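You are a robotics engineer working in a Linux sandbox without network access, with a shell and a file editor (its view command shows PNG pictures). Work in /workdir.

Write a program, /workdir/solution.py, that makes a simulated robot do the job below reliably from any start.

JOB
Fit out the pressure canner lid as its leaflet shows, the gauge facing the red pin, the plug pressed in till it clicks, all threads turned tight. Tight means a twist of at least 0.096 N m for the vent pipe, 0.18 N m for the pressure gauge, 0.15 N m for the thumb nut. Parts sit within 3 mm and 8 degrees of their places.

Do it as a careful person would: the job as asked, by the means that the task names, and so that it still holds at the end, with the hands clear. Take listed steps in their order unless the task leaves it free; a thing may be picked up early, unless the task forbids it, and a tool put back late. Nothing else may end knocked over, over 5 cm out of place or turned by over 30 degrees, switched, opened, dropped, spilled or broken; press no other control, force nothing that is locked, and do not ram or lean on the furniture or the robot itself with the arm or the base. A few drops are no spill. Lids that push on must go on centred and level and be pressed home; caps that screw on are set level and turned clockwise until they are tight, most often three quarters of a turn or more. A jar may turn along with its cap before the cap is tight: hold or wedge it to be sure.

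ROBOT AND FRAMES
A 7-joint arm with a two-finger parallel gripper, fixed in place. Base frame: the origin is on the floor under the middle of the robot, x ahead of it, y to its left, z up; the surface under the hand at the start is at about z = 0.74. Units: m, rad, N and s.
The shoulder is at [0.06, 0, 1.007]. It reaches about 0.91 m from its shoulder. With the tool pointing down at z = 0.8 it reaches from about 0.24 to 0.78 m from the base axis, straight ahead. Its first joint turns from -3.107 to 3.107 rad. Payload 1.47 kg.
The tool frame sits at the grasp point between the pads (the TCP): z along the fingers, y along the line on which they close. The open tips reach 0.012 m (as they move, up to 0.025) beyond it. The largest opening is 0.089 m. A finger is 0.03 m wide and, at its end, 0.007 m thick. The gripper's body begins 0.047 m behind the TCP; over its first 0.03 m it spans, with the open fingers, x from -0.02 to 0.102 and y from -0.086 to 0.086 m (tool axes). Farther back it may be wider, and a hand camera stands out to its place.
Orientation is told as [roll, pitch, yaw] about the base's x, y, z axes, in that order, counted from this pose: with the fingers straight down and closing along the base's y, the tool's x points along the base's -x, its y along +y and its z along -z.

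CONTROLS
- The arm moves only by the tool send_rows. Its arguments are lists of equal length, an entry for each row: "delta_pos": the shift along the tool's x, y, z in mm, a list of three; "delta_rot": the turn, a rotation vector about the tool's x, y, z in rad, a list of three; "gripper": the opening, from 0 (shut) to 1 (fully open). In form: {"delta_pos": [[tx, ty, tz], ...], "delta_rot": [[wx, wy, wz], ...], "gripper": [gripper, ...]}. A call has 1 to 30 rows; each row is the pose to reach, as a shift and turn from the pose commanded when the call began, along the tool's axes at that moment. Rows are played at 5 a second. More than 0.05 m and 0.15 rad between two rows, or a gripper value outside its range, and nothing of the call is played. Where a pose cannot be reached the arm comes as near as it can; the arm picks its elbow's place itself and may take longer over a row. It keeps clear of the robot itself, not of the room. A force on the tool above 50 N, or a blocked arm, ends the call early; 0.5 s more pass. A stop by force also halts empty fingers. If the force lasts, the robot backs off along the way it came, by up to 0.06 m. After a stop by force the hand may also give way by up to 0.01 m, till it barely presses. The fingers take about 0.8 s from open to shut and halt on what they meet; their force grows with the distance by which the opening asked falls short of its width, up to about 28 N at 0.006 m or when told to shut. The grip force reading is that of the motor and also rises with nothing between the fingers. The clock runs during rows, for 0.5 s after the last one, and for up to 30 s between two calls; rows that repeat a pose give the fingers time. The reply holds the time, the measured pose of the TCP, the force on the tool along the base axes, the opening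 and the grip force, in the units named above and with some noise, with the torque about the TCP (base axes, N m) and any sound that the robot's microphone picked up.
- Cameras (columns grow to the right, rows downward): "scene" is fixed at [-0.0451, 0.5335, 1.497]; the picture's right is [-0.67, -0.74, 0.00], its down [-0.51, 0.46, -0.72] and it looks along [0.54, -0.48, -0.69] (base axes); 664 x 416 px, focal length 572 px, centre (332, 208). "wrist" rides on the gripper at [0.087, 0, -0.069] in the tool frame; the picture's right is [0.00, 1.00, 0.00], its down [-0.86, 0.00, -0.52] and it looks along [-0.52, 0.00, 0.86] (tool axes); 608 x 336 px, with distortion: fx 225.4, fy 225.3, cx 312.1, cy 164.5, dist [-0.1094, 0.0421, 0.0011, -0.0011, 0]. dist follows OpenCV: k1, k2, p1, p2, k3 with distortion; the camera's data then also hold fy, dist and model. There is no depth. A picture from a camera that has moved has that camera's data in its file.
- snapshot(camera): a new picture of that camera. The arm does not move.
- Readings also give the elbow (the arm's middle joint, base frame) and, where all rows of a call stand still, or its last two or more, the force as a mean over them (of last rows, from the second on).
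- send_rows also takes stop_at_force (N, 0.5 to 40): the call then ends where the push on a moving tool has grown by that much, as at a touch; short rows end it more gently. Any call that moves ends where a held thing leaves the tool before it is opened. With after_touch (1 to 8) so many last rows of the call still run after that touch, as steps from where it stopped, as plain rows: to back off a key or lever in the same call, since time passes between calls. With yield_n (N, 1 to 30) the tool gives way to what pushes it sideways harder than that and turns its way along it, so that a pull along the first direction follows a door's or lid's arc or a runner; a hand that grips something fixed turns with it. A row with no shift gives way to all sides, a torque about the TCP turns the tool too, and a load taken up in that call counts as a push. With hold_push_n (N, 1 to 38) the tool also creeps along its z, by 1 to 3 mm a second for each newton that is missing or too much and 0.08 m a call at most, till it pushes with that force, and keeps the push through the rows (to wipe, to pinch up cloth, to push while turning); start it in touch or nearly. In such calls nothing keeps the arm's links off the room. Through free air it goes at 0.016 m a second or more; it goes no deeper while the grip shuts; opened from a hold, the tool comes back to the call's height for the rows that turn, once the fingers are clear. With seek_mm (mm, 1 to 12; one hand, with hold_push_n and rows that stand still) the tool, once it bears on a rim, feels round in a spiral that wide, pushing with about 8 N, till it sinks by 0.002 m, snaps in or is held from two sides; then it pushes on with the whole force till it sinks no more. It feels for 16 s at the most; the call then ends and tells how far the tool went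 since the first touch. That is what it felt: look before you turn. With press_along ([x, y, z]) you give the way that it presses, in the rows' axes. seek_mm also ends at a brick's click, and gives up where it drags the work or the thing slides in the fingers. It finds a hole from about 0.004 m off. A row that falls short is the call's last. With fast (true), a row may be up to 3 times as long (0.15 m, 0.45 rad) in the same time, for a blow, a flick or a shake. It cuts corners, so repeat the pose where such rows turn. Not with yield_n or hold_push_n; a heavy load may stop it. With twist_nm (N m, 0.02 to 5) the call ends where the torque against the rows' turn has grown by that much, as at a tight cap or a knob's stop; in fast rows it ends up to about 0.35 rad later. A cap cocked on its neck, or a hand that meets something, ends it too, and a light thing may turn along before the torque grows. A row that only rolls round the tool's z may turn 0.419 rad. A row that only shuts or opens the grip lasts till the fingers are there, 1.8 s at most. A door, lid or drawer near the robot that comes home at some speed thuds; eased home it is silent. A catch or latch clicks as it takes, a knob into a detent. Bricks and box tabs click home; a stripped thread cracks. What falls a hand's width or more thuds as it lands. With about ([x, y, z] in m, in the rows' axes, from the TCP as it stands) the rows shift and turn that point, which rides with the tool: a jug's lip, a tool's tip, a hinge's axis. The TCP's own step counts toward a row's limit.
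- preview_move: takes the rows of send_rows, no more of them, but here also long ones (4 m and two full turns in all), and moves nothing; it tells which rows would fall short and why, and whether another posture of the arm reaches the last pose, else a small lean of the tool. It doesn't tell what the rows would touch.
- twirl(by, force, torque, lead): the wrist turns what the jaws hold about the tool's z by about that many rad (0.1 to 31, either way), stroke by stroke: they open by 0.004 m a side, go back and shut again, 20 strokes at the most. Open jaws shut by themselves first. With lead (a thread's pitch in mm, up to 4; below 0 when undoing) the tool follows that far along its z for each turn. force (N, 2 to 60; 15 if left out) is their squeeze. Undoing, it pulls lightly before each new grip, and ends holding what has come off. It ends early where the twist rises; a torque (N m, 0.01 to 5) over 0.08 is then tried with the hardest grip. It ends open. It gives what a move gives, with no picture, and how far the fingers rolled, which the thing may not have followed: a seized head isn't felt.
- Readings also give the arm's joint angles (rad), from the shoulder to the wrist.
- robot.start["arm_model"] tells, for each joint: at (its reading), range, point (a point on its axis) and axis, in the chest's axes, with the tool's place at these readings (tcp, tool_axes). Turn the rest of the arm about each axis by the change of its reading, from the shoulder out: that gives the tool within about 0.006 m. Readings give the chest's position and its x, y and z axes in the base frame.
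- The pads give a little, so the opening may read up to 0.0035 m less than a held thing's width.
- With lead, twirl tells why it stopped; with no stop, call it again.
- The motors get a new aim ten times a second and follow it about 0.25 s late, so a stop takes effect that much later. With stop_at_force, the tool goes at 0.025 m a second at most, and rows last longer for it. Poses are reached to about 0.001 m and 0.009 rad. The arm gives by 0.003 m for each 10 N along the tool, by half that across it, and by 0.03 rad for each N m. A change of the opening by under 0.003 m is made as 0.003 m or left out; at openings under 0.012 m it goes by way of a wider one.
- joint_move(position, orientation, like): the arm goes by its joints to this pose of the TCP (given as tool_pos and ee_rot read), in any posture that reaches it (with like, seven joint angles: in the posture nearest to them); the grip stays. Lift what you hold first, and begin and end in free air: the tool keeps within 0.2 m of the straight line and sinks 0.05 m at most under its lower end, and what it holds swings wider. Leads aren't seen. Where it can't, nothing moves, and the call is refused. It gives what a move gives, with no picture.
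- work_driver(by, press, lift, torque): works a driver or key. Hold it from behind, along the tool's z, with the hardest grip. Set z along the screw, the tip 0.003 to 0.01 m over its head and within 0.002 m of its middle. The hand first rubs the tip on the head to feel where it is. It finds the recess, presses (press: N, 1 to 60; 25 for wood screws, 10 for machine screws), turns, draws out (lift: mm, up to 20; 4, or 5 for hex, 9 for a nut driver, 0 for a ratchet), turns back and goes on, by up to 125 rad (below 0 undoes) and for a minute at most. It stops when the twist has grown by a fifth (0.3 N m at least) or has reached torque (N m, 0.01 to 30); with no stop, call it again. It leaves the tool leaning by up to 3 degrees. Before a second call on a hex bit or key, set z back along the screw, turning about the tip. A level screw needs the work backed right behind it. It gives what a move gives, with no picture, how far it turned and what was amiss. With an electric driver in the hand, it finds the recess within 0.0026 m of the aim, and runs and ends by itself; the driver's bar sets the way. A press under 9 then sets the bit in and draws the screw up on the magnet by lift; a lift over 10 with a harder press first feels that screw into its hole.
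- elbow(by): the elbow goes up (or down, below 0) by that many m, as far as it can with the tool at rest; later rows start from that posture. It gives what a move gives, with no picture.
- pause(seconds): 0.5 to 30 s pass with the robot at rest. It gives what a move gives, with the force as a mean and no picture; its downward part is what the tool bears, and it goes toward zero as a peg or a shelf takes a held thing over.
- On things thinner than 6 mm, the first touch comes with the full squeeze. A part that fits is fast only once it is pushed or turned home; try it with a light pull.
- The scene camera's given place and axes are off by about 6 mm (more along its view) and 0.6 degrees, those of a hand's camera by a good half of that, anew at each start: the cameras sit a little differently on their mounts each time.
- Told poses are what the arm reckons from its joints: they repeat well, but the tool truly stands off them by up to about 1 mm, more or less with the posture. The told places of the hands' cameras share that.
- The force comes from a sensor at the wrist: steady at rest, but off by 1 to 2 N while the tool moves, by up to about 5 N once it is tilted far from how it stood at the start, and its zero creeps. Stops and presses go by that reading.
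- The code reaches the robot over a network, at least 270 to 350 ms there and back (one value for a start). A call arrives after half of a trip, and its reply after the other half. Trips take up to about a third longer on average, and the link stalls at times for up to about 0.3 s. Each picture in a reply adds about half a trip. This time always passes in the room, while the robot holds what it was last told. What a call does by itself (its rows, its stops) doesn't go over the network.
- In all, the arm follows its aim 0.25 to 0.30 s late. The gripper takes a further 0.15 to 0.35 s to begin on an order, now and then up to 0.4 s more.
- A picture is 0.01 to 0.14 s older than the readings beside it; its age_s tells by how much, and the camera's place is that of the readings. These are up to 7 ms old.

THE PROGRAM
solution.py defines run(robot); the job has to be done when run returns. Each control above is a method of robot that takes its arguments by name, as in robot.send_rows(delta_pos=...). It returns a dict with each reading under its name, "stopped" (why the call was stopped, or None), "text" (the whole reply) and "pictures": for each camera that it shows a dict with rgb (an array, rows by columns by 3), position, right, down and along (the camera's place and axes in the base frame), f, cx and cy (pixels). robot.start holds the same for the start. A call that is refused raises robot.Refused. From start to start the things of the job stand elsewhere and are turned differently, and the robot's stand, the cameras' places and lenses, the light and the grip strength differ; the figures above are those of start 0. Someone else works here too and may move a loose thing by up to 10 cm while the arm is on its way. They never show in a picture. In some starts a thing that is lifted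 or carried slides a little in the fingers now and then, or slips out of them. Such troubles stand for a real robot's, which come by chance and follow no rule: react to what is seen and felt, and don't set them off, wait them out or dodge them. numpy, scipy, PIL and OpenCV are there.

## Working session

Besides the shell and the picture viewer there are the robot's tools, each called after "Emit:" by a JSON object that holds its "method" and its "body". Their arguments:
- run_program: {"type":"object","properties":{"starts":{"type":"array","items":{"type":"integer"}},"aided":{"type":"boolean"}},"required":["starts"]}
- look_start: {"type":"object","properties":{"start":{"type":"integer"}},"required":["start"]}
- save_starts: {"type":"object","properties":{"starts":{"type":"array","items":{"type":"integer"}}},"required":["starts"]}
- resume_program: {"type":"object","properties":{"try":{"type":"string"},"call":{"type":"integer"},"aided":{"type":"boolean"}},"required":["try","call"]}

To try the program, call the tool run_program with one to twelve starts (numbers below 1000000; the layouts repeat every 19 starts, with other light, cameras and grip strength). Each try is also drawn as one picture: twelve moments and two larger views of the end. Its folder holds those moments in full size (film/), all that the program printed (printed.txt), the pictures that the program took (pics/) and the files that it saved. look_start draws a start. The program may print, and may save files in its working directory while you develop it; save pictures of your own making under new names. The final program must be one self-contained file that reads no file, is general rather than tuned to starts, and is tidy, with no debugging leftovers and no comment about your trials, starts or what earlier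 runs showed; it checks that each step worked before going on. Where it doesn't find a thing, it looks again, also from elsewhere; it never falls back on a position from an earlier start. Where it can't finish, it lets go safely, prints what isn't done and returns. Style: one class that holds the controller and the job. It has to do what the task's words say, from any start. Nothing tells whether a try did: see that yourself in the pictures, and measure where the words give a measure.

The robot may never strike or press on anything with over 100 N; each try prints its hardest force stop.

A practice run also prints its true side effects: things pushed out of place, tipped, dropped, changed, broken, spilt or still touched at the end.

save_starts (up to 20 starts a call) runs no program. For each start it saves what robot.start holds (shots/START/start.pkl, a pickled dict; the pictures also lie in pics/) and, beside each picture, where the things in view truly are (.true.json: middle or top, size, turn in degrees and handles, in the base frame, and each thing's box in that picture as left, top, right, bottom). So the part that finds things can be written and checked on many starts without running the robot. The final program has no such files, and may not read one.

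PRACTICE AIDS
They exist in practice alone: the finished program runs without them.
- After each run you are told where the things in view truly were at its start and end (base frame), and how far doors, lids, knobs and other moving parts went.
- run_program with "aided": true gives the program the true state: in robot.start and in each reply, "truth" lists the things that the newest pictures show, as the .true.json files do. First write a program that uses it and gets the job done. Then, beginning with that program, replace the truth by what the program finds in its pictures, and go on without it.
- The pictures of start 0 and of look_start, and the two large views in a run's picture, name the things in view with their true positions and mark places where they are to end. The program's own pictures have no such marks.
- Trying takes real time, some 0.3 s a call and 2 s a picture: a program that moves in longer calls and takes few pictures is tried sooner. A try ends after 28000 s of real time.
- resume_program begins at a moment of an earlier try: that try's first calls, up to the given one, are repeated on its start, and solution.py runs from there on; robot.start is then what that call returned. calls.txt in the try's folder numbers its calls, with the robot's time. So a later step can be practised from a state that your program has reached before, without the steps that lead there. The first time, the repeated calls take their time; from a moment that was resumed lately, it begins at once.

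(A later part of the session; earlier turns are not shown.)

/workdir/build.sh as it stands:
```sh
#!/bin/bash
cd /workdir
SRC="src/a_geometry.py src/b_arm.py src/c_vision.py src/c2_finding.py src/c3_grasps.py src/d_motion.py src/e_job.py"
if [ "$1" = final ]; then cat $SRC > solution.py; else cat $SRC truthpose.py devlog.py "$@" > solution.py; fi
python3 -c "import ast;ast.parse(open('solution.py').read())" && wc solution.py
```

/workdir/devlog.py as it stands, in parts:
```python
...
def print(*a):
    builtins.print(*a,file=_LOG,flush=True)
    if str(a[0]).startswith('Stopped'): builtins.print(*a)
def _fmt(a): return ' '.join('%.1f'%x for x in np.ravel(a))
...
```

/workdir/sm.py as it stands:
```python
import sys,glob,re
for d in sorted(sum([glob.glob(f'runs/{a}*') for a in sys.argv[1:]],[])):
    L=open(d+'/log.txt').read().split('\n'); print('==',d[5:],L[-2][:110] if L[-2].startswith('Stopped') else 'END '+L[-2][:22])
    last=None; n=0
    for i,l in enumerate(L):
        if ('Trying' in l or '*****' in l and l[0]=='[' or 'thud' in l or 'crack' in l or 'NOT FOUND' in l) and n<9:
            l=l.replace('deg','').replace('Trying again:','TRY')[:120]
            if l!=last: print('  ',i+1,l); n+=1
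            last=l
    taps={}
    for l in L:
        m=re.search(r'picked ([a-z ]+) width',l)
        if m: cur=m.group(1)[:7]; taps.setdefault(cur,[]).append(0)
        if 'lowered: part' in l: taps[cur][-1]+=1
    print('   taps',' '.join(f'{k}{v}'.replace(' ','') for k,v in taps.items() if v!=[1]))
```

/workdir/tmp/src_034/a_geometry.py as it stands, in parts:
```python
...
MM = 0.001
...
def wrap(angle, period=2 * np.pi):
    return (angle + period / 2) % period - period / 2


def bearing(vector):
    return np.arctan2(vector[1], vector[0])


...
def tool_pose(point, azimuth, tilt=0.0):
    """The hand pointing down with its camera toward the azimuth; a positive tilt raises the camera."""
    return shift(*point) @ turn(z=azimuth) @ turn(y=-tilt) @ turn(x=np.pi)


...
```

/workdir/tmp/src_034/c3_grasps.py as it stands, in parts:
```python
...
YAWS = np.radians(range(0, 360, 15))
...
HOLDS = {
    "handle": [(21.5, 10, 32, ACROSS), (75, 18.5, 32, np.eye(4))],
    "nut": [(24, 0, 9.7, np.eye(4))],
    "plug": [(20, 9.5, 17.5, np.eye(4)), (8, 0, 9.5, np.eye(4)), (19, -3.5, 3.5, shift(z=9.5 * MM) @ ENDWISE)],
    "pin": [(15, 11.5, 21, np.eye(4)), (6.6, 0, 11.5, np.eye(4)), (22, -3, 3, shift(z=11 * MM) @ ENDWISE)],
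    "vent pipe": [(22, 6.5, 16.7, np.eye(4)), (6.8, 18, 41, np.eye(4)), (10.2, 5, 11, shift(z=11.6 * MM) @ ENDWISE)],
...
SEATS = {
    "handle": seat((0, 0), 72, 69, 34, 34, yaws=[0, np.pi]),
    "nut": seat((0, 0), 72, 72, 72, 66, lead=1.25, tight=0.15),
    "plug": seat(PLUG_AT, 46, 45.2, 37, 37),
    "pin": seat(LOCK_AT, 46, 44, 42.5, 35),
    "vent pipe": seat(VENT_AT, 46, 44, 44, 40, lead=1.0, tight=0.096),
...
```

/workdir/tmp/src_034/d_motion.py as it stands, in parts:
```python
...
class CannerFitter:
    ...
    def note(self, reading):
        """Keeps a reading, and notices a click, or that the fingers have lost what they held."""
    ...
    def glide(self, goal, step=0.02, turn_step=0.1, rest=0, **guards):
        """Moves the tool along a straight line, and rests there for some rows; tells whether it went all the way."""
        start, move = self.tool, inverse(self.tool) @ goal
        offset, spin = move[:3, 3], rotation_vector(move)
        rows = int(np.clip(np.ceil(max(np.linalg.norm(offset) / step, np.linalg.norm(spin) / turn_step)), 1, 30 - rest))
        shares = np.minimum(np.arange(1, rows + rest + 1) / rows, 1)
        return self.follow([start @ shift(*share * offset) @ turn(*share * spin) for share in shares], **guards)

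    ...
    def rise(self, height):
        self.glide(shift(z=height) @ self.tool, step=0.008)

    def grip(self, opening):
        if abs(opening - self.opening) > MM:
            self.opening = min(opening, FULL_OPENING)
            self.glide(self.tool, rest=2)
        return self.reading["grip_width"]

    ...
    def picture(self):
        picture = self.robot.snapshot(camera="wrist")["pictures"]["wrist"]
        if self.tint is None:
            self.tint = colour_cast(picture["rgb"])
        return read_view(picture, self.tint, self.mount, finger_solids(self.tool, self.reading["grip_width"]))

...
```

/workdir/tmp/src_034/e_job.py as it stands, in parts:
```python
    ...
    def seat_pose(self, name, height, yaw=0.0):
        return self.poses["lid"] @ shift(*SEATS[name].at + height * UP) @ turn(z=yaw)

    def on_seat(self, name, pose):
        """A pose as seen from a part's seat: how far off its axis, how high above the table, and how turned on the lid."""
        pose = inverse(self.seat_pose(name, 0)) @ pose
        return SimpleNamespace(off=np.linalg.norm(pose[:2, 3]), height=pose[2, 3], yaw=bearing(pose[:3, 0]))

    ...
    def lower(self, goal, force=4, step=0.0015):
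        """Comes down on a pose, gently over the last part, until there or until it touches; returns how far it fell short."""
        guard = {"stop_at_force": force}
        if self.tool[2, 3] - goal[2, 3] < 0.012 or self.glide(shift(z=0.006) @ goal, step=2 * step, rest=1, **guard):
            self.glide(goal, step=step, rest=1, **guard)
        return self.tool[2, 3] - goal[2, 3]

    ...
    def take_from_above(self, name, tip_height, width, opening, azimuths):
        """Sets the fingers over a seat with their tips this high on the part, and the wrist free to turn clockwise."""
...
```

```bash
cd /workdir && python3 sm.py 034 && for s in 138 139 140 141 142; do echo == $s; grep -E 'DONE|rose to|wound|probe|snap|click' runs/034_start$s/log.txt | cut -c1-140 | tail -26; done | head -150
```

```text
== 034_start138 END [566 t=1478 p95] DONE 
   69 TRY the vent pipe slipped out of the fingers.
   taps nut[2] plug[1,1,1] ventpi[0] gauge[2]
== 034_start139 END [609 t=1523 p100] DONE
   taps nut[2] ventpi[1,2] washer[3] gauge[1,1,2]
== 034_start140 END [565 t=1490 p98] DONE 
   10 [83 t=162 p22] search nut 0.06 3 match 0.08 NOT FOUND
   taps nut[2] ventpi[2] gauge[1,1,2]
== 034_start141 END [554 t=1404 p93] DONE 
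   taps nut[2] ventpi[1,2] gauge[1,2]
== 034_start142 END [548 t=1409 p94] DONE 
   75 [348 t=929 p64] search second ring 0.06 3 match 0.00 NOT FOUND
   taps handle[3] nut[2] ventpi[2] gauge[1,2]
== 138
[69 t=127 p19] DONE handle at -0.3 -0.9 50.6 tilt 0 yaw 0.2 
   [116] t=367 twirl z 95.4 w 35.5 F -0.4 0.0 0.1 M [0.0, -0.06, 0.0] | the twist at the wrist rose to the torque asked for |  2.932
   [118] t=381 twirl z 95.9 w 35.5 F -0.1 -0.2 -0.1 M [0.03, -0.02, 0.0] | the twist at the wrist rose to the torque asked for |  0.017
[126 t=393 p27] DONE nut at -0.2 -0.1 73.8 tilt 0 yaw 84.3 
   [205] t=563 send_rows z 73.5 w 19.6 F -2.4 -1.8 9.1 M [-0.19, -0.03, 0.03] |  | snap 
[215 t=581 p42] DONE plug at -38.4 65.6 46.5 tilt 0 yaw -30.1 
[256 t=665 p49] DONE pin at -70.4 -0.4 46.1 tilt 0 yaw -44.9 
   [312] t=878 twirl z 74.6 w 29.2 F 0.0 0.0 0.3 M [0.01, -0.03, 0.01] | the twist at the wrist rose to the torque asked for |  0.716
   [314] t=892 twirl z 74.7 w 29.2 F 0.0 -0.2 0.2 M [0.03, -0.03, 0.01] | the twist at the wrist rose to the torque asked for |  0.017
[322 t=905 p59] DONE vent pipe at -37.9 -66.2 61.1 tilt 0 yaw 112.4 
[359 t=977 p66] DONE regulator at -37.8 -66.8 80.5 tilt 0 yaw -16.1 
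[391 t=1044 p71] DONE first ring  yaw 104.4 
[422 t=1103 p76] DONE second ring  yaw 15.0 
[458 t=1172 p82] probe washer 0.1
[458 t=1172 p82] DONE washer  yaw -60.2 
[546 t=1442 p90] wound (25.132741228718345, 0.27) True yaw -179.4
[566 t=1478 p95] probe gauge -0.3
[566 t=1478 p95] DONE gauge at 66.0 0.0 83.2 tilt 0 yaw -179.4 
== 139
[82 t=152 p22] DONE handle at 0.0 0.5 50.4 tilt 0 yaw 0.4 
   [130] t=386 twirl z 95.3 w 35.7 F -0.1 0.0 -0.2 M [0.0, -0.01, -0.03] | the twist at the wrist rose to the torque asked for |  2.618
   [132] t=401 twirl z 95.1 w 35.7 F -0.1 0.0 -0.1 M [0.0, -0.02, -0.03] | the twist at the wrist rose to the torque asked for |  0.367
[140 t=413 p30] DONE nut at 0.0 0.1 72.7 tilt 0 yaw 84.2 
   [171] t=476 send_rows z 72.8 w 20.0 F -7.1 0.1 18.3 M [-0.02, 0.28, -0.02] |  | snap 
[181 t=493 p37] DONE plug at -37.9 65.9 46.7 tilt 0 yaw -104.9 
[216 t=556 p44] DONE pin at -69.6 -0.2 45.9 tilt 0 yaw 74.7 
   [287] t=796 twirl z 74.2 w 29.2 F 0.6 -0.2 0.1 M [0.02, 0.07, -0.03] | the twist at the wrist rose to the torque asked for |  0.698
   [289] t=809 twirl z 74.2 w 29.2 F 0.4 0.0 0.1 M [-0.01, 0.04, -0.04] | the twist at the wrist rose to the torque asked for |  0.017
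[297 t=821 p56] DONE vent pipe at -38.2 -65.7 59.2 tilt 0 yaw 74.0 
[334 t=890 p63] DONE regulator at -37.9 -66.6 80.5 tilt 0 yaw -12.9 
[369 t=957 p69] probe first ring 0.1
[369 t=957 p69] DONE first ring  yaw 89.6 
[401 t=1020 p74] DONE second ring  yaw 0.0 
[447 t=1112 p79] DONE washer  yaw -0.2 
[588 t=1488 p95] wound (25.132741228718345, 0.27) True yaw -179.3
[609 t=1523 p100] probe gauge 0.0
[609 t=1523 p100] DONE gauge at 66.0 -0.0 83.5 tilt 0 yaw -179.5 
== 140
[73 t=142 p19] DONE handle at 0.5 -0.5 50.6 tilt 0 yaw 180.0 
   [141] t=432 twirl z 93.4 w 36.5 F 0.2 -0.2 0.3 M [0.02, 0.02, -0.01] | the twist at the wrist rose to the torque asked for |  2.932
   [143] t=445 twirl z 93.7 w 35.5 F 0.1 -0.2 0.3 M [0.02, 0.02, 0.0] | the twist at the wrist rose to the torque asked for |  0.017
[151 t=458 p33] DONE nut at 0.1 0.0 72.1 tilt 0 yaw -97.2 
   [180] t=516 send_rows z 74.6 w 19.9 F -4.9 -10.6 25.2 M [-0.23, 0.12, -0.01] |  | snap 
[190 t=533 p40] DONE plug at -38.1 65.9 46.5 tilt 0 yaw 105.3 
[225 t=601 p47] DONE pin at -69.8 0.5 46.1 tilt 0 yaw -74.5 
   [272] t=800 twirl z 73.8 w 29.3 F 0.1 -0.3 0.3 M [0.04, 0.01, -0.01] | the twist at the wrist rose to the torque asked for |  0.716
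   [274] t=813 twirl z 73.9 w 29.3 F 0.2 -0.4 0.0 M [0.05, 0.01, -0.01] | the twist at the wrist rose to the torque asked for |  0.017
[282 t=825 p55] DONE vent pipe at -38.1 -66.0 60.7 tilt 0 yaw 56.5 
[317 t=890 p62] DONE regulator at -38.0 -65.3 80.3 tilt 0 yaw 59.4 
[344 t=945 p67] DONE first ring  yaw 90.4 
[377 t=1013 p72] DONE second ring  yaw 0.3 
[407 t=1072 p77] DONE washer  yaw -0.0 
[544 t=1451 p93] wound (25.132741228718345, 0.27) True yaw -179.1
[565 t=1490 p98] probe gauge 0.4
[565 t=1490 p98] DONE gauge at 66.0 0.0 83.9 tilt 0 yaw -179.6 
== 141
[73 t=129 p19] DONE handle at -0.6 -0.6 50.3 tilt 0 yaw -0.1 
   [119] t=358 twirl z 93.4 w 35.7 F 0.0 0.1 -0.1 M [-0.01, -0.01, -0.01] | the twist at the wrist rose to the torque asked for |  2.653
   [121] t=372 twirl z 93.4 w 35.7 F 0.1 0.0 -0.1 M [-0.01, 0.01, -0.01] | the twist at the wrist rose to the torque asked for |  0.017
[129 t=384 p27] DONE nut at 0.1 0.2 72.2 tilt 0 yaw -21.3 
   [158] t=438 send_rows z 72.9 w 19.7 F -6.4 -6.9 25.2 M [-0.21, 0.07, 0.04] |  | snap 
[168 t=454 p34] DONE plug at -38.1 65.9 46.5 tilt 0 yaw 15.1 
[205 t=523 p41] DONE pin at -70.0 0.2 45.9 tilt 0 yaw -119.4 
   [276] t=773 twirl z 74.8 w 32.3 F -0.5 0.0 -0.3 M [0.0, -0.08, 0.01] | the twist at the wrist rose to the torque asked for |  0.698
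   [278] t=786 twirl z 75.2 w 32.3 F -0.3 0.2 -0.2 M [-0.04, -0.07, 0.01] | the twist at the wrist rose to the torque asked for |  0.017
[286 t=798 p53] DONE vent pipe at -38.0 -65.7 59.3 tilt 0 yaw 91.3 
[320 t=862 p60] DONE regulator at -37.7 -66.2 80.1 tilt 0 yaw -30.9 
[351 t=924 p65] DONE first ring  yaw 134.4 
[383 t=983 p70] DONE second ring  yaw 45.1 
[419 t=1049 p76] probe washer 0.6
[419 t=1049 p76] DONE washer  yaw -59.9 
[534 t=1370 p88] wound (25.132741228718345, 0.27) True yaw -179.3
[554 t=1404 p93] probe gauge 0.4
[554 t=1404 p93] DONE gauge at 66.0 -0.0 83.9 tilt 0 yaw -179.4 
== 142
[83 t=154 p19] DONE handle at 0.4 -0.2 50.5 tilt 0 yaw 0.0 
   [128] t=383 twirl z 94.9 w 36.0 F -0.1 0.0 0.3 M [0.0, 0.01, 0.0] | the twist at the wrist rose to the torque asked for |  2.513
   [130] t=399 twirl z 94.8 w 36.3 F 0.1 0.0 0.0 M [0.01, 0.04, -0.01] | the twist at the wrist rose to the torque asked for |  0.262
[138 t=411 p27] DONE nut at 0.1 -0.2 73.2 tilt 0 yaw 85.6 
   [169] t=476 send_rows z 72.1 w 19.5 F -4.6 -4.4 19.4 M [-0.18, 0.19, -0.01] |  | snap 
[179 t=493 p34] DONE plug at -38.5 65.7 46.5 tilt 0 yaw -0.1 
[216 t=560 p41] DONE pin at -69.6 -0.2 46.1 tilt 0 yaw -60.9 
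   [260] t=749 twirl z 75.7 w 32.0 F 0.2 0.5 0.5 M [-0.07, 0.05, 0.01] | the twist at the wrist rose to the torque asked for |  1.1
   [262] t=762 twirl z 75.6 w 29.0 F -0.1 0.3 0.4 M [-0.04, 0.0, 0.0] | the twist at the wrist rose to the torque asked for |  
[270 t=775 p49] DONE vent pipe at -37.8 -66.0 61.6 tilt 0 yaw 102.4 
[308 t=849 p56] DONE regulator at -37.3 -66.0 80.5 tilt 0 yaw -76.1 
[337 t=911 p61] DONE first ring  yaw 149.7 
[388 t=1006 p72] DONE second ring  yaw 60.5 
[417 t=1059 p77] DONE washer  yaw -60.4 
[527 t=1372 p89] wound (25.132741228718345, 0.27) True yaw -179.7
[548 t=1409 p94] probe gauge -0.6
[548 t=1409 p94] DONE gauge at 66.0 -0.0 82.8 tilt 0 yaw -179.7 
```

View /workdir/runs/034_start139/film.png

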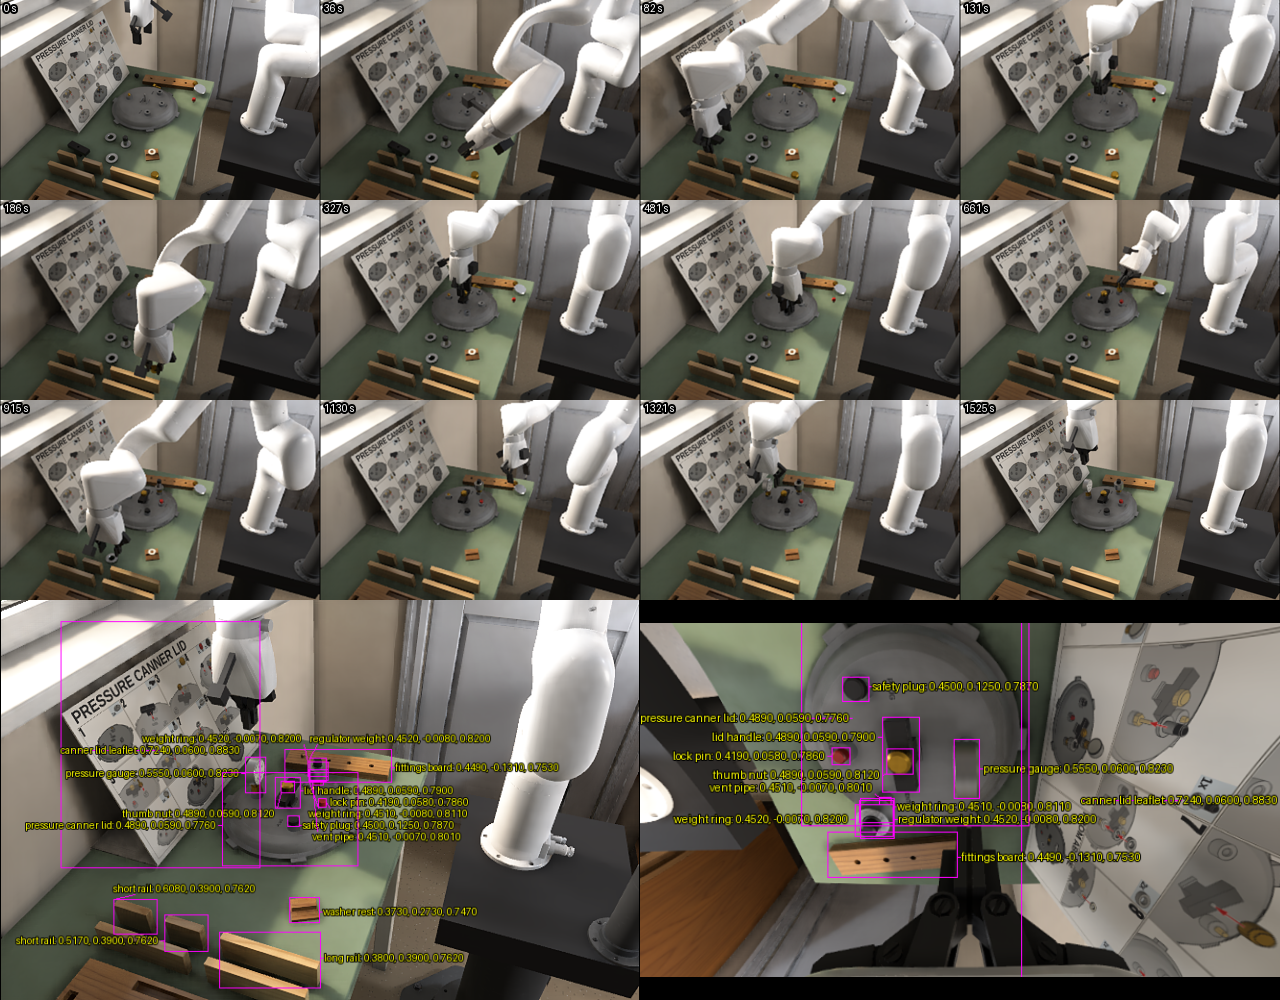

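```bash
cd /workdir && export OMP_NUM_THREADS=1 && (timeout 550 python3 dry2.py lid 0 120 > tmp/dl.txt 2>&1 &) ; timeout 550 python3 dry2.py table 0 160 > tmp/dt.txt 2>&1; sleep 5; wc -l tmp/dl.txt tmp/dt.txt; grep FAIL tmp/dl.txt tmp/dt.txt | cut -c1-200
```

```text
  108 tmp/dl.txt
  160 tmp/dt.txt
  268 total
tmp/dl.txt:FAIL 9 127 lid washer at [-38.  19.] tilt 0 4s ['there is no way to take the washer.', 'stuck'] []
tmp/dl.txt:FAIL 14 121 lid washer at [-25.  36.] tilt 0 5s ['there is no way to take the washer.', 'stuck'] []
tmp/dl.txt:FAIL 17 133 lid washer at [-51. -21.] tilt 0 4s ['there is no way to take the washer.', 'stuck'] []
tmp/dl.txt:FAIL 33 135 lid vent pipe at [-25.  46.] tilt 107 4s ['there is no way to take the vent pipe.', 'stuck'] []
tmp/dl.txt:FAIL 49 119 lid pin at [-19.  22.] tilt 90 4s ['there is no way to take the pin.', 'stuck'] []
tmp/dl.txt:FAIL 70 131 lid pin at [ -8. -53.] tilt 70 3s ['there is no way to take the pin.', 'stuck'] []
tmp/dl.txt:FAIL 73 134 lid vent pipe at [-8. 44.] tilt 63 2s ['there is no way to take the vent pipe.', 'stuck'] []
tmp/dl.txt:FAIL 74 122 lid washer at [ 4. 32.] tilt 0 6s ['there is no way to take the washer.', 'stuck'] []
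tmp/dt.txt:FAIL 2 134 table plug at [  67. -163.] tilt 180 3s ['there is no way to take the plug.', 'stuck'] []
tmp/dt.txt:FAIL 32 135 table nut at [159. 281.] tilt 180 2s ['there is no way to take the nut.', 'stuck'] []
tmp/dt.txt:FAIL 146 135 table washer at [147. -80.] tilt 0 1s ['there is no way to take the washer.', 'stuck'] []
tmp/dt.txt:FAIL 151 132 table vent pipe at [ -30. -250.] tilt 90 2s ['there is no way to take the vent pipe.', 'stuck'] []
```

```bash
cd /workdir && for d in runs/034_start* runs/032_start*; do echo $d $(grep -B1 'wound' $d/log.txt | grep -v '^--' | cut -c1-150 | tail -2); done
```

```text
runs/034_start138 [544] t=1438 send_rows z 112.2 w 20.0 F -1.8 -0.2 0.2 M [0.07, 0.07, -0.17] | stopped in row 26: the torque grew by the amount asked; the | [546 t=1442 p90] wound (25.132741228718345, 0.27) True yaw -179.4
runs/034_start139 [586] t=1484 send_rows z 111.5 w 20.0 F 0.7 -1.0 0.8 M [0.04, 0.22, -0.29] | stopped in row 27: the torque grew by the amount asked; the | [588 t=1488 p95] wound (25.132741228718345, 0.27) True yaw -179.3
runs/034_start140 [542] t=1447 send_rows z 111.8 w 19.9 F -1.4 -0.7 0.0 M [-0.02, 0.09, -0.18] | stopped in row 26: the torque grew by the amount asked; the | [544 t=1451 p93] wound (25.132741228718345, 0.27) True yaw -179.1
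runs/034_start141 [532] t=1367 send_rows z 112.3 w 20.1 F 0.5 1.1 -0.3 M [-0.1, -0.17, -0.26] | stopped in row 26: the torque grew by the amount asked; the | [534 t=1370 p88] wound (25.132741228718345, 0.27) True yaw -179.3
runs/034_start142 [525] t=1369 send_rows z 111.9 w 20.1 F -2.1 0.5 0.6 M [-0.09, -0.03, -0.3] | stopped in row 26: the torque grew by the amount asked; the | [527 t=1372 p89] wound (25.132741228718345, 0.27) True yaw -179.7
runs/032_start131 [563] t=1530 send_rows z 112.2 w 20.1 F 0.2 0.3 0.4 M [-0.02, 0.03, -0.17] | stopped in row 26: the torque grew by the amount asked; the | [565 t=1534 p91] wound (25.132741228718345, 0.27) True yaw -178.7
runs/032_start132 [553] t=1503 send_rows z 111.4 w 20.0 F -1.8 -1.9 -0.4 M [0.17, -0.01, -0.28] | stopped in row 26: the torque grew by the amount asked; the | [555 t=1507 p84] wound (25.132741228718345, 0.27) True yaw 180.0
runs/032_start133 [612] t=1643 send_rows z 112.2 w 19.9 F 2.4 -1.1 1.0 M [-0.09, 0.14, -0.24] | stopped in row 26: the torque grew by the amount asked; the | [614 t=1648 p96] wound (25.132741228718345, 0.27) True yaw -178.9
runs/032_start134 [698] t=1821 send_rows z 111.1 w 20.1 F -1.4 -0.3 0.1 M [-0.1, -0.28, -0.12] | stopped in row 26: the torque grew by the amount asked; the | [700 t=1825 p120] wound (25.132741228718345, 0.27) True yaw -179.8
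runs/032_start135 [518] t=1411 send_rows z 112.1 w 20.1 F 1.1 0.4 0.8 M [0.16, 0.21, -0.02] | stopped in row 25: the torque grew by the amount asked; the | [520 t=1415 p83] wound (25.132741228718345, 0.27) True yaw -178.3
runs/032_start136 [530] t=1430 send_rows z 112.3 w 20.0 F -0.1 -1.0 -0.4 M [0.06, 0.16, -0.18] | stopped in row 26: the torque grew by the amount asked; the | [532 t=1434 p84] wound (25.132741228718345, 0.27) True yaw -179.4
runs/032_start137 [782] t=1994 send_rows z 111.6 w 20.0 F -2.2 -0.9 -0.2 M [-0.07, 0.12, -0.29] | stopped in row 26: the torque grew by the amount asked; the | [784 t=1998 p135] wound (25.132741228718345, 0.27) True yaw -179.2
```

```bash
cd /workdir && ls runs/034_start141/v_09* && cat > tmp/x_tight.py <<'E'
def go(F):
    R=F.robot
    def step(a,n=4):
        F.note(R.send_rows(delta_pos=[[0,0,0]]*3,delta_rot=[[0,0,a]]*3,gripper=[0]*3))
        M=[F.reading['moment'][2]]
        for _ in range(n):
            F.note(R.pause(seconds=0.5)); M.append(F.reading['moment'][2])
        return np.array(M)
    def sweep(tag,plan):
        y0=bearing(F.tool[:3,0]); print('##',tag,'idle',step(0))
        for a in plan:
            M=step(np.radians(a)); print('  %s cw %.2f mean %.3f'%(tag,-np.degrees(wrap(bearing(F.tool[:3,0])-y0)),M.mean()),M,'F',_fmt(F.reading['wrist_force']))
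    F.rise(0.03)
    yaw=bearing(F.poses['gauge'][:3,0])
    F.poses['gauge']=F.seat_pose('gauge',SEATS['gauge'].home,F.on_seat('gauge',F.poses['gauge']).yaw)
    tool=F.take_from_above('gauge',0.038,0.02,0.074,[yaw+np.pi/2,yaw-np.pi/2]); F.lower(tool); F.grip(0)
    sweep('gauge',[-0.5]*14+[0.5]*24)
    F.grip(0.034); F.rise(0.045)
    w,low,_,_=HOLDS['nut'][0]
    tool=F.take_from_above('nut',(low+2.5)*MM,w*MM,(w+8)*MM,YAWS); F.lower(tool); F.grip(0)
    sweep('nut',[-0.5]*14+[0.5]*24)
    F.grip(0.034); F.rise(0.045)
E
python3 mkres.py 034_start141 92 tmp/x_tight.py
```

```text
runs/034_start141/v_090_wind_gauge.pkl
runs/034_start141/v_091_wind_gauge.pkl
runs/034_start141/v_092_probe.pkl
  1702  29601 480014 solution.py
resume at call 550
```

Emit:
{"method": "resume_program", "body": {"try": "034_start141", "call": 550}}

```text
start 141: the program ran to its end; ended at 1954 s after 410 calls; force stops 0; side effects: none; picture: runs/035_start141/film.png
truly, at the start (base frame, m): lid handle middle [0.319, 0.591, 0.756], turned -63.0 degrees; lock pin middle [0.624, 0.346, 0.751], turned -172.0 degrees; regulator weight middle [0.149, 0.438, 0.76], turned 87.0 degrees; weight ring middle [0.222, 0.531, 0.744], turned 138.0 degrees; weight ring middle [0.408, 0.596, 0.744], turned -171.0 degrees; gauge washer middle [0.228, 0.414, 0.756], turned -46.0 degrees; thumb nut middle [0.302, 0.53, 0.746], turned 166.0 degrees; safety plug middle [0.368, 0.199, 0.749], turned 0.0 degrees; vent pipe middle [0.553, 0.13, 0.75], turned 112.0 degrees; pressure gauge middle [0.539, 0.193, 0.768], turned -20.0 degrees; long rail middle [0.103, 0.576, 0.762], turned -45.0 degrees; long rail middle [0.134, 0.544, 0.762], turned -45.0 degrees; washer rest middle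 [0.228, 0.414, 0.747], turned -46.0 degrees; towel holder middle [0.046, 0.753, 0.749], turned -45.0 degrees; short rail middle [0.231, 0.641, 0.762], turned -45.0 degrees
truly, at the end (base frame, m): lid handle middle [0.439, 0.382, 0.79], turned -45.0 degrees; lock pin middle [0.391, 0.333, 0.786], turned 161.0 degrees; regulator weight middle [0.46, 0.309, 0.82], turned 13.0 degrees; weight ring middle [0.46, 0.31, 0.82], turned 109.0 degrees; weight ring middle [0.461, 0.309, 0.811], turned 159.0 degrees; gauge washer middle [0.487, 0.429, 0.787], turned -104.0 degrees; thumb nut middle [0.44, 0.383, 0.812], turned -46.0 degrees; safety plug middle [0.366, 0.402, 0.787], turned 30.0 degrees; vent pipe middle [0.46, 0.309, 0.801], turned -133.0 degrees; pressure gauge middle [0.486, 0.43, 0.823], turned -48.0 degrees; pressure canner lid middle [0.44, 0.383, 0.776], turned -45.0 degrees; canner lid leaflet middle [0.611, 0.554, 0.883], turned -45.0 degrees; washer rest middle [0.228, 0.414, 0.747], turned -46.0 degrees; fittings board middle [0.613, 0.237, 0.753], turned -48.0 degrees; short rail middle [0.231, 0.641, 0.762], turned -45.0 degrees; long rail middle [0.134, 0.544, 0.762], turned -45.0 degrees
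```

```bash
cd /workdir && grep -E 'cw|##' runs/035_start141/log.txt | cut -c1-120
```

```text
## gauge idle [0.25 0.04 0.04 0.   0.29]
  gauge cw -0.29 mean 0.034 [-0.1   0.27 -0.17  0.02  0.15] F 0.8 0.2 -0.3
  gauge cw -0.80 mean -0.010 [-0.24  0.04  0.12  0.11 -0.08] F -0.5 -0.8 1.3
  gauge cw -1.32 mean -0.024 [ 0.01 -0.04  0.   -0.06 -0.03] F 0.5 0.7 0.0
  gauge cw -1.60 mean -0.090 [-0.14 -0.11 -0.06 -0.06 -0.08] F -0.3 0.4 -0.5
  gauge cw -2.01 mean -0.100 [-0.2  -0.09 -0.08 -0.08 -0.05] F -0.9 -0.2 -0.3
  gauge cw -2.58 mean -0.104 [-0.19 -0.13 -0.06 -0.09 -0.05] F -1.0 -0.7 1.0
  gauge cw -2.98 mean -0.080 [-0.1  -0.1  -0.08 -0.07 -0.05] F 0.7 1.2 -0.5
  gauge cw -3.61 mean -0.068 [-0.13 -0.1  -0.05 -0.03 -0.03] F 1.0 1.6 -0.6
  gauge cw -4.13 mean 0.020 [-0.04  0.08 -0.03  0.11 -0.02] F -0.9 -0.8 0.9
  gauge cw -4.58 mean 0.012 [ 0.06 -0.08 -0.03 -0.03  0.14] F 0.3 1.3 -0.4
  gauge cw -5.10 mean 0.010 [ 0.02 -0.02  0.1  -0.04 -0.01] F -0.2 0.4 0.2
  gauge cw -5.67 mean 0.038 [ 0.02  0.06  0.07 -0.01  0.05] F 0.7 1.6 -0.4
  gauge cw -6.25 mean 0.040 [0.05 0.05 0.03 0.04 0.03] F 0.4 1.2 -0.5
  gauge cw -6.70 mean -0.002 [ 0.03  0.05 -0.02 -0.04 -0.03] F -0.4 0.3 -0.2
  gauge cw -6.70 mean 0.032 [ 0.06  0.04  0.04 -0.03  0.05] F -0.4 0.3 -0.1
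  gauge cw -6.19 mean 0.032 [ 0.08 -0.03  0.08  0.01  0.02] F -0.7 0.0 0.1
  gauge cw -5.73 mean 0.022 [-0.04  0.02 -0.02  0.06  0.09] F 0.5 1.0 -0.5
  gauge cw -4.87 mean 0.032 [-0.02  0.08 -0.09  0.12  0.07] F -0.4 -0.2 -0.3
  gauge cw -4.41 mean 0.078 [ 0.09  0.09  0.09 -0.02  0.14] F 0.0 1.2 -0.2
  gauge cw -4.01 mean 0.030 [ 0.   -0.01  0.05  0.07  0.04] F -1.1 -0.5 1.1
  gauge cw -3.61 mean 0.080 [0.07 0.11 0.08 0.08 0.06] F -0.1 0.5 -0.3
  gauge cw -3.21 mean 0.104 [0.09 0.12 0.12 0.11 0.08] F 0.8 1.7 -0.2
  gauge cw -2.52 mean 0.140 [0.23 0.19 0.07 0.03 0.18] F 0.3 1.6 -0.3
  gauge cw -2.06 mean 0.100 [0.15 0.06 0.13 0.03 0.13] F -1.1 -0.4 1.0
  gauge cw -1.72 mean 0.032 [ 0.01  0.2   0.03 -0.01 -0.07] F -0.2 0.4 0.6
  gauge cw -1.20 mean 0.120 [ 0.11  0.21  0.07  0.22 -0.01] F -0.9 -0.4 0.9
  gauge cw -0.52 mean 0.182 [ 0.31  0.26 -0.01  0.22  0.13] F -0.8 -0.2 0.6
  gauge cw -0.23 mean 0.110 [ 0.31  0.1  -0.01  0.09  0.06] F -0.9 -0.2 -0.1
  gauge cw 0.29 mean 0.194 [0.26 0.01 0.27 0.18 0.25] F 0.6 1.8 -0.2
  gauge cw 0.80 mean 0.160 [0.23 0.2  0.16 0.16 0.05] F -0.1 0.4 0.8
  gauge cw 1.20 mean 0.154 [0.19 0.35 0.03 0.02 0.18] F 0.6 2.2 -0.1
  gauge cw 2.12 mean 0.268 [0.34 0.1  0.32 0.38 0.2 ] F -0.5 1.5 -0.1
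  gauge cw 2.41 mean 0.058 [-0.02  0.05 -0.03 -0.06  0.35] F -0.2 1.0 -0.1
  gauge cw 2.69 mean 0.162 [ 0.26 -0.03 -0.07  0.31  0.34] F -0.3 1.1 -0.1
  gauge cw 3.50 mean 0.152 [ 0.41  0.01  0.33  0.08 -0.07] F 0.2 0.9 -0.1
  gauge cw 3.78 mean 0.210 [0.03 0.45 0.24 0.31 0.02] F 0.3 0.5 -0.3
  gauge cw 4.53 mean 0.378 [0.54 0.23 0.44 0.42 0.26] F 0.5 0.4 -0.2
  gauge cw 4.70 mean 0.216 [0.41 0.19 0.41 0.06 0.01] F -0.4 1.3 -0.4
## nut idle [-0.02 -0.02 -0.02 -0.04 -0.03]
  nut cw -0.29 mean -0.080 [-0.16 -0.09 -0.06 -0.05 -0.04] F 2.3 2.6 0.0
  nut cw -0.69 mean -0.070 [-0.14 -0.1  -0.05 -0.04 -0.02] F -0.9 0.0 -0.2
  nut cw -1.09 mean -0.080 [-0.18 -0.1  -0.05 -0.03 -0.04] F 0.7 1.7 -0.4
  nut cw -1.49 mean -0.076 [-0.16 -0.08 -0.05 -0.05 -0.04] F -0.6 0.1 -0.3
  nut cw -2.01 mean -0.098 [-0.23 -0.13 -0.06 -0.04 -0.03] F 0.8 1.5 -0.5
  nut cw -2.58 mean -0.094 [-0.19 -0.11 -0.08 -0.05 -0.04] F 0.4 1.5 -0.2
  nut cw -3.09 mean -0.112 [-0.26 -0.13 -0.07 -0.05 -0.05] F -0.4 0.9 -0.3
  nut cw -3.50 mean -0.084 [-0.15 -0.09 -0.06 -0.04 -0.08] F -0.4 0.7 -0.2
  nut cw -4.07 mean -0.084 [-0.17 -0.11 -0.05 -0.05 -0.04] F 0.0 1.3 -0.4
  nut cw -4.58 mean -0.110 [-0.25 -0.13 -0.08 -0.04 -0.05] F -1.3 -0.1 0.4
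  nut cw -5.16 mean -0.086 [-0.21 -0.11 -0.03 -0.05 -0.03] F 0.0 1.3 -0.4
  nut cw -5.56 mean -0.070 [-0.12 -0.09 -0.07 -0.09  0.02] F 0.4 1.6 -0.3
  nut cw -6.13 mean -0.062 [-0.15 -0.06 -0.05 -0.02 -0.03] F -1.1 -0.4 0.4
  nut cw -6.59 mean -0.070 [-0.18 -0.1  -0.02 -0.03 -0.02] F -1.2 -0.4 0.4
  nut cw -6.59 mean -0.030 [-0.05 -0.02 -0.02  0.   -0.06] F -0.2 1.1 -0.3
  nut cw -5.79 mean 0.042 [ 0.16  0.01  0.02  0.03 -0.01] F -1.0 0.1 -0.3
  nut cw -5.16 mean 0.016 [ 0.1   0.05  0.01 -0.03 -0.05] F -0.5 0.3 0.3
  nut cw -4.58 mean 0.018 [ 0.11  0.03 -0.01 -0.01 -0.03] F 0.4 1.6 -0.4
  nut cw -3.95 mean 0.006 [ 0.08  0.02 -0.01 -0.02 -0.04] F 0.0 1.1 -0.4
  nut cw -3.95 mean -0.028 [-0.03 -0.03 -0.03 -0.02 -0.03] F 0.1 1.4 -0.4
  nut cw -3.50 mean 0.044 [0.11 0.07 0.02 0.02 0.  ] F 3.0 3.4 -0.6
  nut cw -2.92 mean 0.042 [ 0.1   0.07  0.04 -0.01  0.01] F 0.3 1.4 -0.5
  nut cw -2.41 mean 0.052 [0.14 0.03 0.06 0.03 0.  ] F -1.1 3.1 -0.4
  nut cw -1.89 mean 0.048 [0.1  0.07 0.03 0.02 0.02] F 0.9 1.1 -0.4
  nut cw -1.38 mean 0.076 [0.15 0.09 0.07 0.05 0.02] F -0.8 0.2 -0.5
  nut cw -0.86 mean 0.080 [0.19 0.08 0.06 0.05 0.02] F 0.6 1.3 -0.4
  nut cw -0.40 mean 0.064 [0.11 0.07 0.06 0.05 0.03] F 0.7 1.2 -0.4
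  nut cw -0.00 mean 0.084 [0.17 0.08 0.07 0.05 0.05] F -0.3 0.4 -0.5
  nut cw 0.52 mean 0.102 [0.18 0.11 0.11 0.05 0.06] F 0.3 0.9 -0.5
  nut cw 0.92 mean 0.106 [0.19 0.14 0.08 0.06 0.06] F -0.6 0.1 -0.4
  nut cw 1.49 mean 0.140 [0.28 0.16 0.13 0.08 0.05] F 0.7 1.5 -0.4
  nut cw 1.89 mean 0.094 [0.16 0.1  0.06 0.07 0.08] F -0.3 0.1 0.4
  nut cw 2.52 mean 0.144 [0.21 0.17 0.14 0.08 0.12] F -0.6 0.2 -0.3
  nut cw 2.86 mean 0.124 [0.21 0.13 0.12 0.1  0.06] F 0.1 0.7 -0.2
  nut cw 3.38 mean 0.148 [0.23 0.15 0.15 0.11 0.1 ] F -0.6 -0.1 0.6
  nut cw 4.13 mean 0.136 [0.18 0.23 0.12 0.07 0.08] F 0.2 0.8 -0.3
  nut cw 4.53 mean 0.132 [0.22 0.09 0.13 0.08 0.14] F -0.6 -0.1 -0.3
  nut cw 4.93 mean 0.116 [0.17 0.08 0.15 0.12 0.06] F 0.2 0.8 -0.5
```

```bash
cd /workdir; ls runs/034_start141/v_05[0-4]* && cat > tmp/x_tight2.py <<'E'
def go(F):
    R=F.robot
    def truth(tag):
        F.picture(); T={t['name']:t['yaw'] for t in R.last.get('truth',[])}; print('## truth',tag,{k:T.get(k) for k in('vent pipe','thumb nut','pressure canner lid')})
    def step(a,n=2):
        F.note(R.send_rows(delta_pos=[[0,0,0]],delta_rot=[[0,0,a]],gripper=[0]))
        M=[F.reading['moment'][2]]
        for _ in range(n):
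            F.note(R.pause(seconds=0.5)); M.append(F.reading['moment'][2])
        return np.array(M)
    def sweep(tag,plan):
        y0=bearing(F.tool[:3,0]); print('##',tag,'idle',step(0),F.reading['grip_width'])
        for a in plan:
            M=step(np.radians(a)); print('  %s cw %.2f mean %.3f'%(tag,-np.degrees(wrap(bearing(F.tool[:3,0])-y0)),M.mean()),M)
    F.rise(0.03)
    for name,torques in(('vent pipe',(0.154,0.154,0.2,0.2,0.25,0.3,0.4,0.5)),('nut',(0.24,0.24,0.3,0.3,0.4,0.5))):
        w,low,_,_=HOLDS[name][0]
        tool=F.take_from_above(name,(low+2.5)*MM,w*MM,(w+8)*MM,YAWS); F.lower(tool); truth('before')
        if name=='vent pipe':
            F.grip(0); sweep(name,[-1]*12); truth('undone'); sweep(name,[1]*18); F.grip((w+8)*MM); truth('redone')
        for t in torques:
            F.note(R.twirl(by=3,force=20,torque=t,lead=SEATS[name].lead)); print('## twirl',t,F.reading['text'][-400:].replace('\n',' | ') if t==0.5 else ''); truth(t)
            F.glide(tool_pose([*tool[:2, 3], F.tool[2, 3]], bearing(F.tool[:3, 0])), rest=1)
        F.rise(0.035)
E
python3 mkres.py 034_start141 52 tmp/x_tight2.py
```

```text
runs/034_start141/v_050_hover_vent_pipe.pkl
runs/034_start141/v_051_inspect_vent_pipe.pkl
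runs/034_start141/v_052_inspect_vent_pipe.pkl
runs/034_start141/v_053_sight_regulator.pkl
runs/034_start141/v_054_sight_regulator.pkl
  1704  29634 480294 solution.py
resume at call 285
```

Emit:
{"method": "resume_program", "body": {"try": "034_start141", "call": 285, "aided": true}}

```text
start 141: the program ran to its end; ended at 1187 s after 160 calls; force stops 0; side effects: none; picture: runs/036_start141/film.png
truly, at the start (base frame, m): lid handle middle [0.319, 0.591, 0.756], turned -63.0 degrees; lock pin middle [0.624, 0.346, 0.751], turned -172.0 degrees; regulator weight middle [0.149, 0.438, 0.76], turned 87.0 degrees; weight ring middle [0.222, 0.531, 0.744], turned 138.0 degrees; weight ring middle [0.408, 0.596, 0.744], turned -171.0 degrees; gauge washer middle [0.228, 0.414, 0.756], turned -46.0 degrees; thumb nut middle [0.302, 0.53, 0.746], turned 166.0 degrees; safety plug middle [0.368, 0.199, 0.749], turned 0.0 degrees; vent pipe middle [0.553, 0.13, 0.75], turned 112.0 degrees; pressure gauge middle [0.539, 0.193, 0.768], turned -20.0 degrees; long rail middle [0.103, 0.576, 0.762], turned -45.0 degrees; long rail middle [0.134, 0.544, 0.762], turned -45.0 degrees; washer rest middle [0.228, 0.414, 0.747], turned -46.0 degrees; towel holder middle [0.046, 0.753, 0.749], turned -45.0 degrees; short rail middle [0.231, 0.641, 0.762], turned -45.0 degrees
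truly, at the end (base frame, m): lid handle middle [0.441, 0.382, 0.79], turned -45.0 degrees; lock pin middle [0.392, 0.333, 0.786], turned 160.0 degrees; regulator weight middle [0.149, 0.438, 0.76], turned 87.0 degrees; weight ring middle [0.222, 0.531, 0.744], turned 138.0 degrees; weight ring middle [0.408, 0.596, 0.744], turned -171.0 degrees; gauge washer middle [0.228, 0.414, 0.756], turned -46.0 degrees; thumb nut middle [0.441, 0.383, 0.812], turned -52.0 degrees; safety plug middle [0.367, 0.403, 0.787], turned 29.0 degrees; vent pipe middle [0.461, 0.309, 0.801], turned -136.0 degrees; pressure gauge middle [0.539, 0.193, 0.768], turned -20.0 degrees; pressure canner lid middle [0.441, 0.383, 0.776], turned -45.0 degrees; canner lid leaflet middle [0.611, 0.554, 0.883], turned -45.0 degrees; washer rest middle [0.228, 0.414, 0.747], turned -46.0 degrees; fittings board middle [0.613, 0.237, 0.753], turned -48.0 degrees; short rail middle [0.231, 0.641, 0.762], turned -45.0 degrees; long rail middle [0.134, 0.544, 0.762], turned -45.0 degrees
```

```bash
cd /workdir && grep -E 'cw|##|twirl' runs/036_start141/log.txt | grep -v '^## twirl [0-9.]* $' | cut -c1-330 | sed 's/the twist at the wrist//; s/pressure canner //'
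```

```text
## truth before {'vent pipe': -134.0, 'thumb nut': -48.0, 'lid': -45.0}
## vent pipe idle [0.01 0.01 0.  ] 0.0221
  vent pipe cw -0.80 mean -0.163 [-0.18 -0.16 -0.15]
  vent pipe cw -1.78 mean -0.167 [-0.18 -0.17 -0.15]
  vent pipe cw -2.75 mean -0.170 [-0.18 -0.17 -0.16]
  vent pipe cw -3.67 mean -0.163 [-0.17 -0.17 -0.15]
  vent pipe cw -4.64 mean -0.157 [-0.17 -0.15 -0.15]
  vent pipe cw -5.79 mean -0.150 [-0.16 -0.15 -0.14]
  vent pipe cw -6.88 mean -0.143 [-0.16 -0.15 -0.12]
  vent pipe cw -7.68 mean -0.140 [-0.14 -0.15 -0.13]
  vent pipe cw -8.65 mean -0.133 [-0.14 -0.14 -0.12]
  vent pipe cw -9.85 mean -0.117 [-0.13 -0.11 -0.11]
  vent pipe cw -10.66 mean -0.120 [-0.13 -0.12 -0.11]
  vent pipe cw -11.97 mean -0.110 [-0.12 -0.1  -0.11]
## truth undone {'vent pipe': -122.0, 'thumb nut': -48.0, 'lid': -45.0}
## vent pipe idle [-0.09 -0.08 -0.08] 0.0221
  vent pipe cw 0.69 mean 0.123 [0.13 0.13 0.11]
  vent pipe cw 1.49 mean 0.133 [0.14 0.13 0.13]
  vent pipe cw 2.69 mean 0.130 [0.14 0.13 0.12]
  vent pipe cw 3.50 mean 0.140 [0.15 0.14 0.13]
  vent pipe cw 4.70 mean 0.143 [0.16 0.14 0.13]
  vent pipe cw 5.50 mean 0.147 [0.16 0.15 0.13]
  vent pipe cw 6.76 mean 0.157 [0.16 0.16 0.15]
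  vent pipe cw 7.51 mean 0.153 [0.17 0.15 0.14]
  vent pipe cw 8.59 mean 0.170 [0.18 0.17 0.16]
  vent pipe cw 9.68 mean 0.173 [0.19 0.17 0.16]
  vent pipe cw 10.43 mean 0.163 [0.18 0.17 0.14]
  vent pipe cw 11.63 mean 0.170 [0.19 0.17 0.15]
  vent pipe cw 12.26 mean 0.173 [0.18 0.18 0.16]
  vent pipe cw 13.52 mean 0.173 [0.19 0.17 0.16]
  vent pipe cw 14.50 mean 0.167 [0.19 0.16 0.15]
  vent pipe cw 15.53 mean 0.180 [0.19 0.19 0.16]
  vent pipe cw 16.50 mean 0.173 [0.19 0.17 0.16]
  vent pipe cw 17.82 mean 0.167 [0.18 0.18 0.14]
## truth redone {'vent pipe': -136.0, 'thumb nut': -48.0, 'lid': -45.0}
   [109] t=947 twirl z 78.2 w 33.3 F -0.2 0.1 -0.5 M [-0.01, -0.04, 0.01] |  rose to the torque asked for |  0.367
## truth 0.154 {'vent pipe': -134.0, 'thumb nut': -48.0, 'lid': -45.0}
   [112] t=962 twirl z 78.3 w 29.2 F -0.5 0.1 -0.1 M [-0.01, -0.09, 0.0] |  rose to the torque asked for |  0.017
## truth 0.154 {'vent pipe': -135.0, 'thumb nut': -48.0, 'lid': -45.0}
   [115] t=976 twirl z 78.3 w 29.2 F -0.4 0.4 0.0 M [-0.05, -0.07, 0.0] |  rose to the torque asked for |  0.017
## truth 0.2 {'vent pipe': -136.0, 'thumb nut': -48.0, 'lid': -45.0}
   [118] t=990 twirl z 78.4 w 29.2 F -0.4 0.5 -0.4 M [-0.08, -0.07, 0.0] |  rose to the torque asked for |  0.017
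## truth 0.2 {'vent pipe': -136.0, 'thumb nut': -48.0, 'lid': -45.0}
   [121] t=1003 twirl z 78.4 w 29.2 F -0.3 0.6 -0.7 M [-0.09, -0.06, 0.0] |  rose to the torque asked for |  0.017
## truth 0.25 {'vent pipe': -136.0, 'thumb nut': -48.0, 'lid': -45.0}
   [124] t=1017 twirl z 78.4 w 29.2 F -0.2 0.1 -0.6 M [-0.02, -0.04, 0.0] |  rose to the torque asked for |  0.017
## truth 0.3 {'vent pipe': -136.0, 'thumb nut': -48.0, 'lid': -45.0}
   [127] t=1029 twirl z 78.2 w 29.6 F -0.4 0.3 -0.4 M [-0.04, -0.06, 0.0] |  |  3.002
## truth 0.4 {'vent pipe': -136.0, 'thumb nut': -48.0, 'lid': -45.0}
   [130] t=1057 twirl z 77.9 w 29.6 F -0.2 0.2 -0.5 M [-0.04, -0.02, 0.0] |  |  3.002
## twirl 0.5 94, 0.8179] | ee_rot: [0.004, 0.001, 1.018] | wrist_force: [-0.2, 0.2, -0.5] | mean force: [-0.21, 0.35, -0.24] | moment: [-0.04, -0.02, 0.0] | grip_width: 0.0296 | gripper_force: 0.0 | joint angles: [0.887, 0.337, -0.239, 2.079, 0.12, 0.74, 2.693] | elbow: [0.1609, 0.105, 1.267] | chest position: [-0.0, 0.0001, 1.0
## truth 0.5 {'vent pipe': -136.0, 'thumb nut': -48.0, 'lid': -45.0}
## truth before {'vent pipe': -136.0, 'thumb nut': -48.0, 'lid': -45.0}
   [142] t=1088 twirl z 93.2 w 35.7 F -0.3 0.3 -0.3 M [-0.03, -0.04, 0.0] |  rose to the torque asked for |  0.017
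## truth 0.24 {'vent pipe': -136.0, 'thumb nut': -48.0, 'lid': -45.0}
   [145] t=1104 twirl z 93.5 w 35.7 F -0.2 0.3 -0.4 M [-0.04, -0.03, 0.0] |  rose to the torque asked for |  0.017
## truth 0.24 {'vent pipe': -136.0, 'thumb nut': -48.0, 'lid': -45.0}
   [148] t=1125 twirl z 93.2 w 36.0 F -0.3 0.0 -0.4 M [0.01, -0.05, 0.0] |  |  3.002
## truth 0.3 {'vent pipe': -136.0, 'thumb nut': -51.0, 'lid': -45.0}
   [151] t=1141 twirl z 93.3 w 36.7 F -0.3 0.2 -0.2 M [-0.03, -0.04, 0.0] |  rose to the torque asked for |  0.017
## truth 0.3 {'vent pipe': -136.0, 'thumb nut': -51.0, 'lid': -45.0}
   [154] t=1163 twirl z 92.9 w 36.0 F -0.3 0.2 0.0 M [-0.04, -0.04, 0.01] |  |  3.002
## truth 0.4 {'vent pipe': -136.0, 'thumb nut': -52.0, 'lid': -45.0}
   [157] t=1183 twirl z 92.8 w 36.4 F 0.0 0.0 -0.3 M [0.0, 0.0, 0.01] |  |  3.002
## twirl 0.5 .3824, 0.8328] | ee_rot: [0.004, -0.004, 1.014] | wrist_force: [0.0, 0.0, -0.3] | mean force: [-0.03, 0.39, -0.36] | moment: [0.0, 0.0, 0.01] | grip_width: 0.0364 | gripper_force: 0.0 | joint angles: [1.138, 0.419, -0.382, 1.93, 0.215, 0.827, 2.768] | elbow: [0.1471, 0.14, 1.255] | chest position: [-0.0, 0.0001, 1.0
## truth 0.5 {'vent pipe': -136.0, 'thumb nut': -52.0, 'lid': -45.0}
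```

```bash
cd /workdir; cat > tmp/x_tight3.py <<'E'
def go(F):
    R=F.robot
    def truth(tag):
        F.picture(); T={t['name']:t['yaw'] for t in R.last.get('truth',[])}; print('## truth',tag,{k:T.get(k) for k in('pressure gauge','pressure canner lid')})
    def step(a,n=2):
        F.note(R.send_rows(delta_pos=[[0,0,0]],delta_rot=[[0,0,a]],gripper=[0]))
        M=[F.reading['moment'][2]]
        for _ in range(n):
            F.note(R.pause(seconds=0.5)); M.append(F.reading['moment'][2])
        return np.array(M)
    def sweep(tag,plan):
        for a in plan:
            M=step(np.radians(a)); print('  %s cw %.2f mean %.3f'%(tag,-np.degrees(wrap(bearing(F.tool[:3,0])-y0)),M.mean()),M,F.reading['moment'][:2],F.reading['grip_width'])
    F.rise(0.03)
    yaw=bearing(F.poses['gauge'][:3,0])
    F.poses['gauge']=F.seat_pose('gauge',SEATS['gauge'].home,F.on_seat('gauge',F.poses['gauge']).yaw)
    tool=F.take_from_above('gauge',0.038,0.02,0.074,[yaw+np.pi/2,yaw-np.pi/2]); F.lower(tool); F.grip(0); y0=bearing(F.tool[:3,0]); truth('start')
    sweep('g',[0]+[-1]*8+[-4]*5); truth('undone')
    sweep('g',[4]*5+[1]*8); truth('back')
    for k in range(4):
        sweep('g',[1]*3); truth('more')
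    F.grip(0.034); truth('released'); F.rise(0.045)
E
python3 mkres.py 034_start141 92 tmp/x_tight3.py
```

```text
  1702  29620 480124 solution.py
resume at call 550
```

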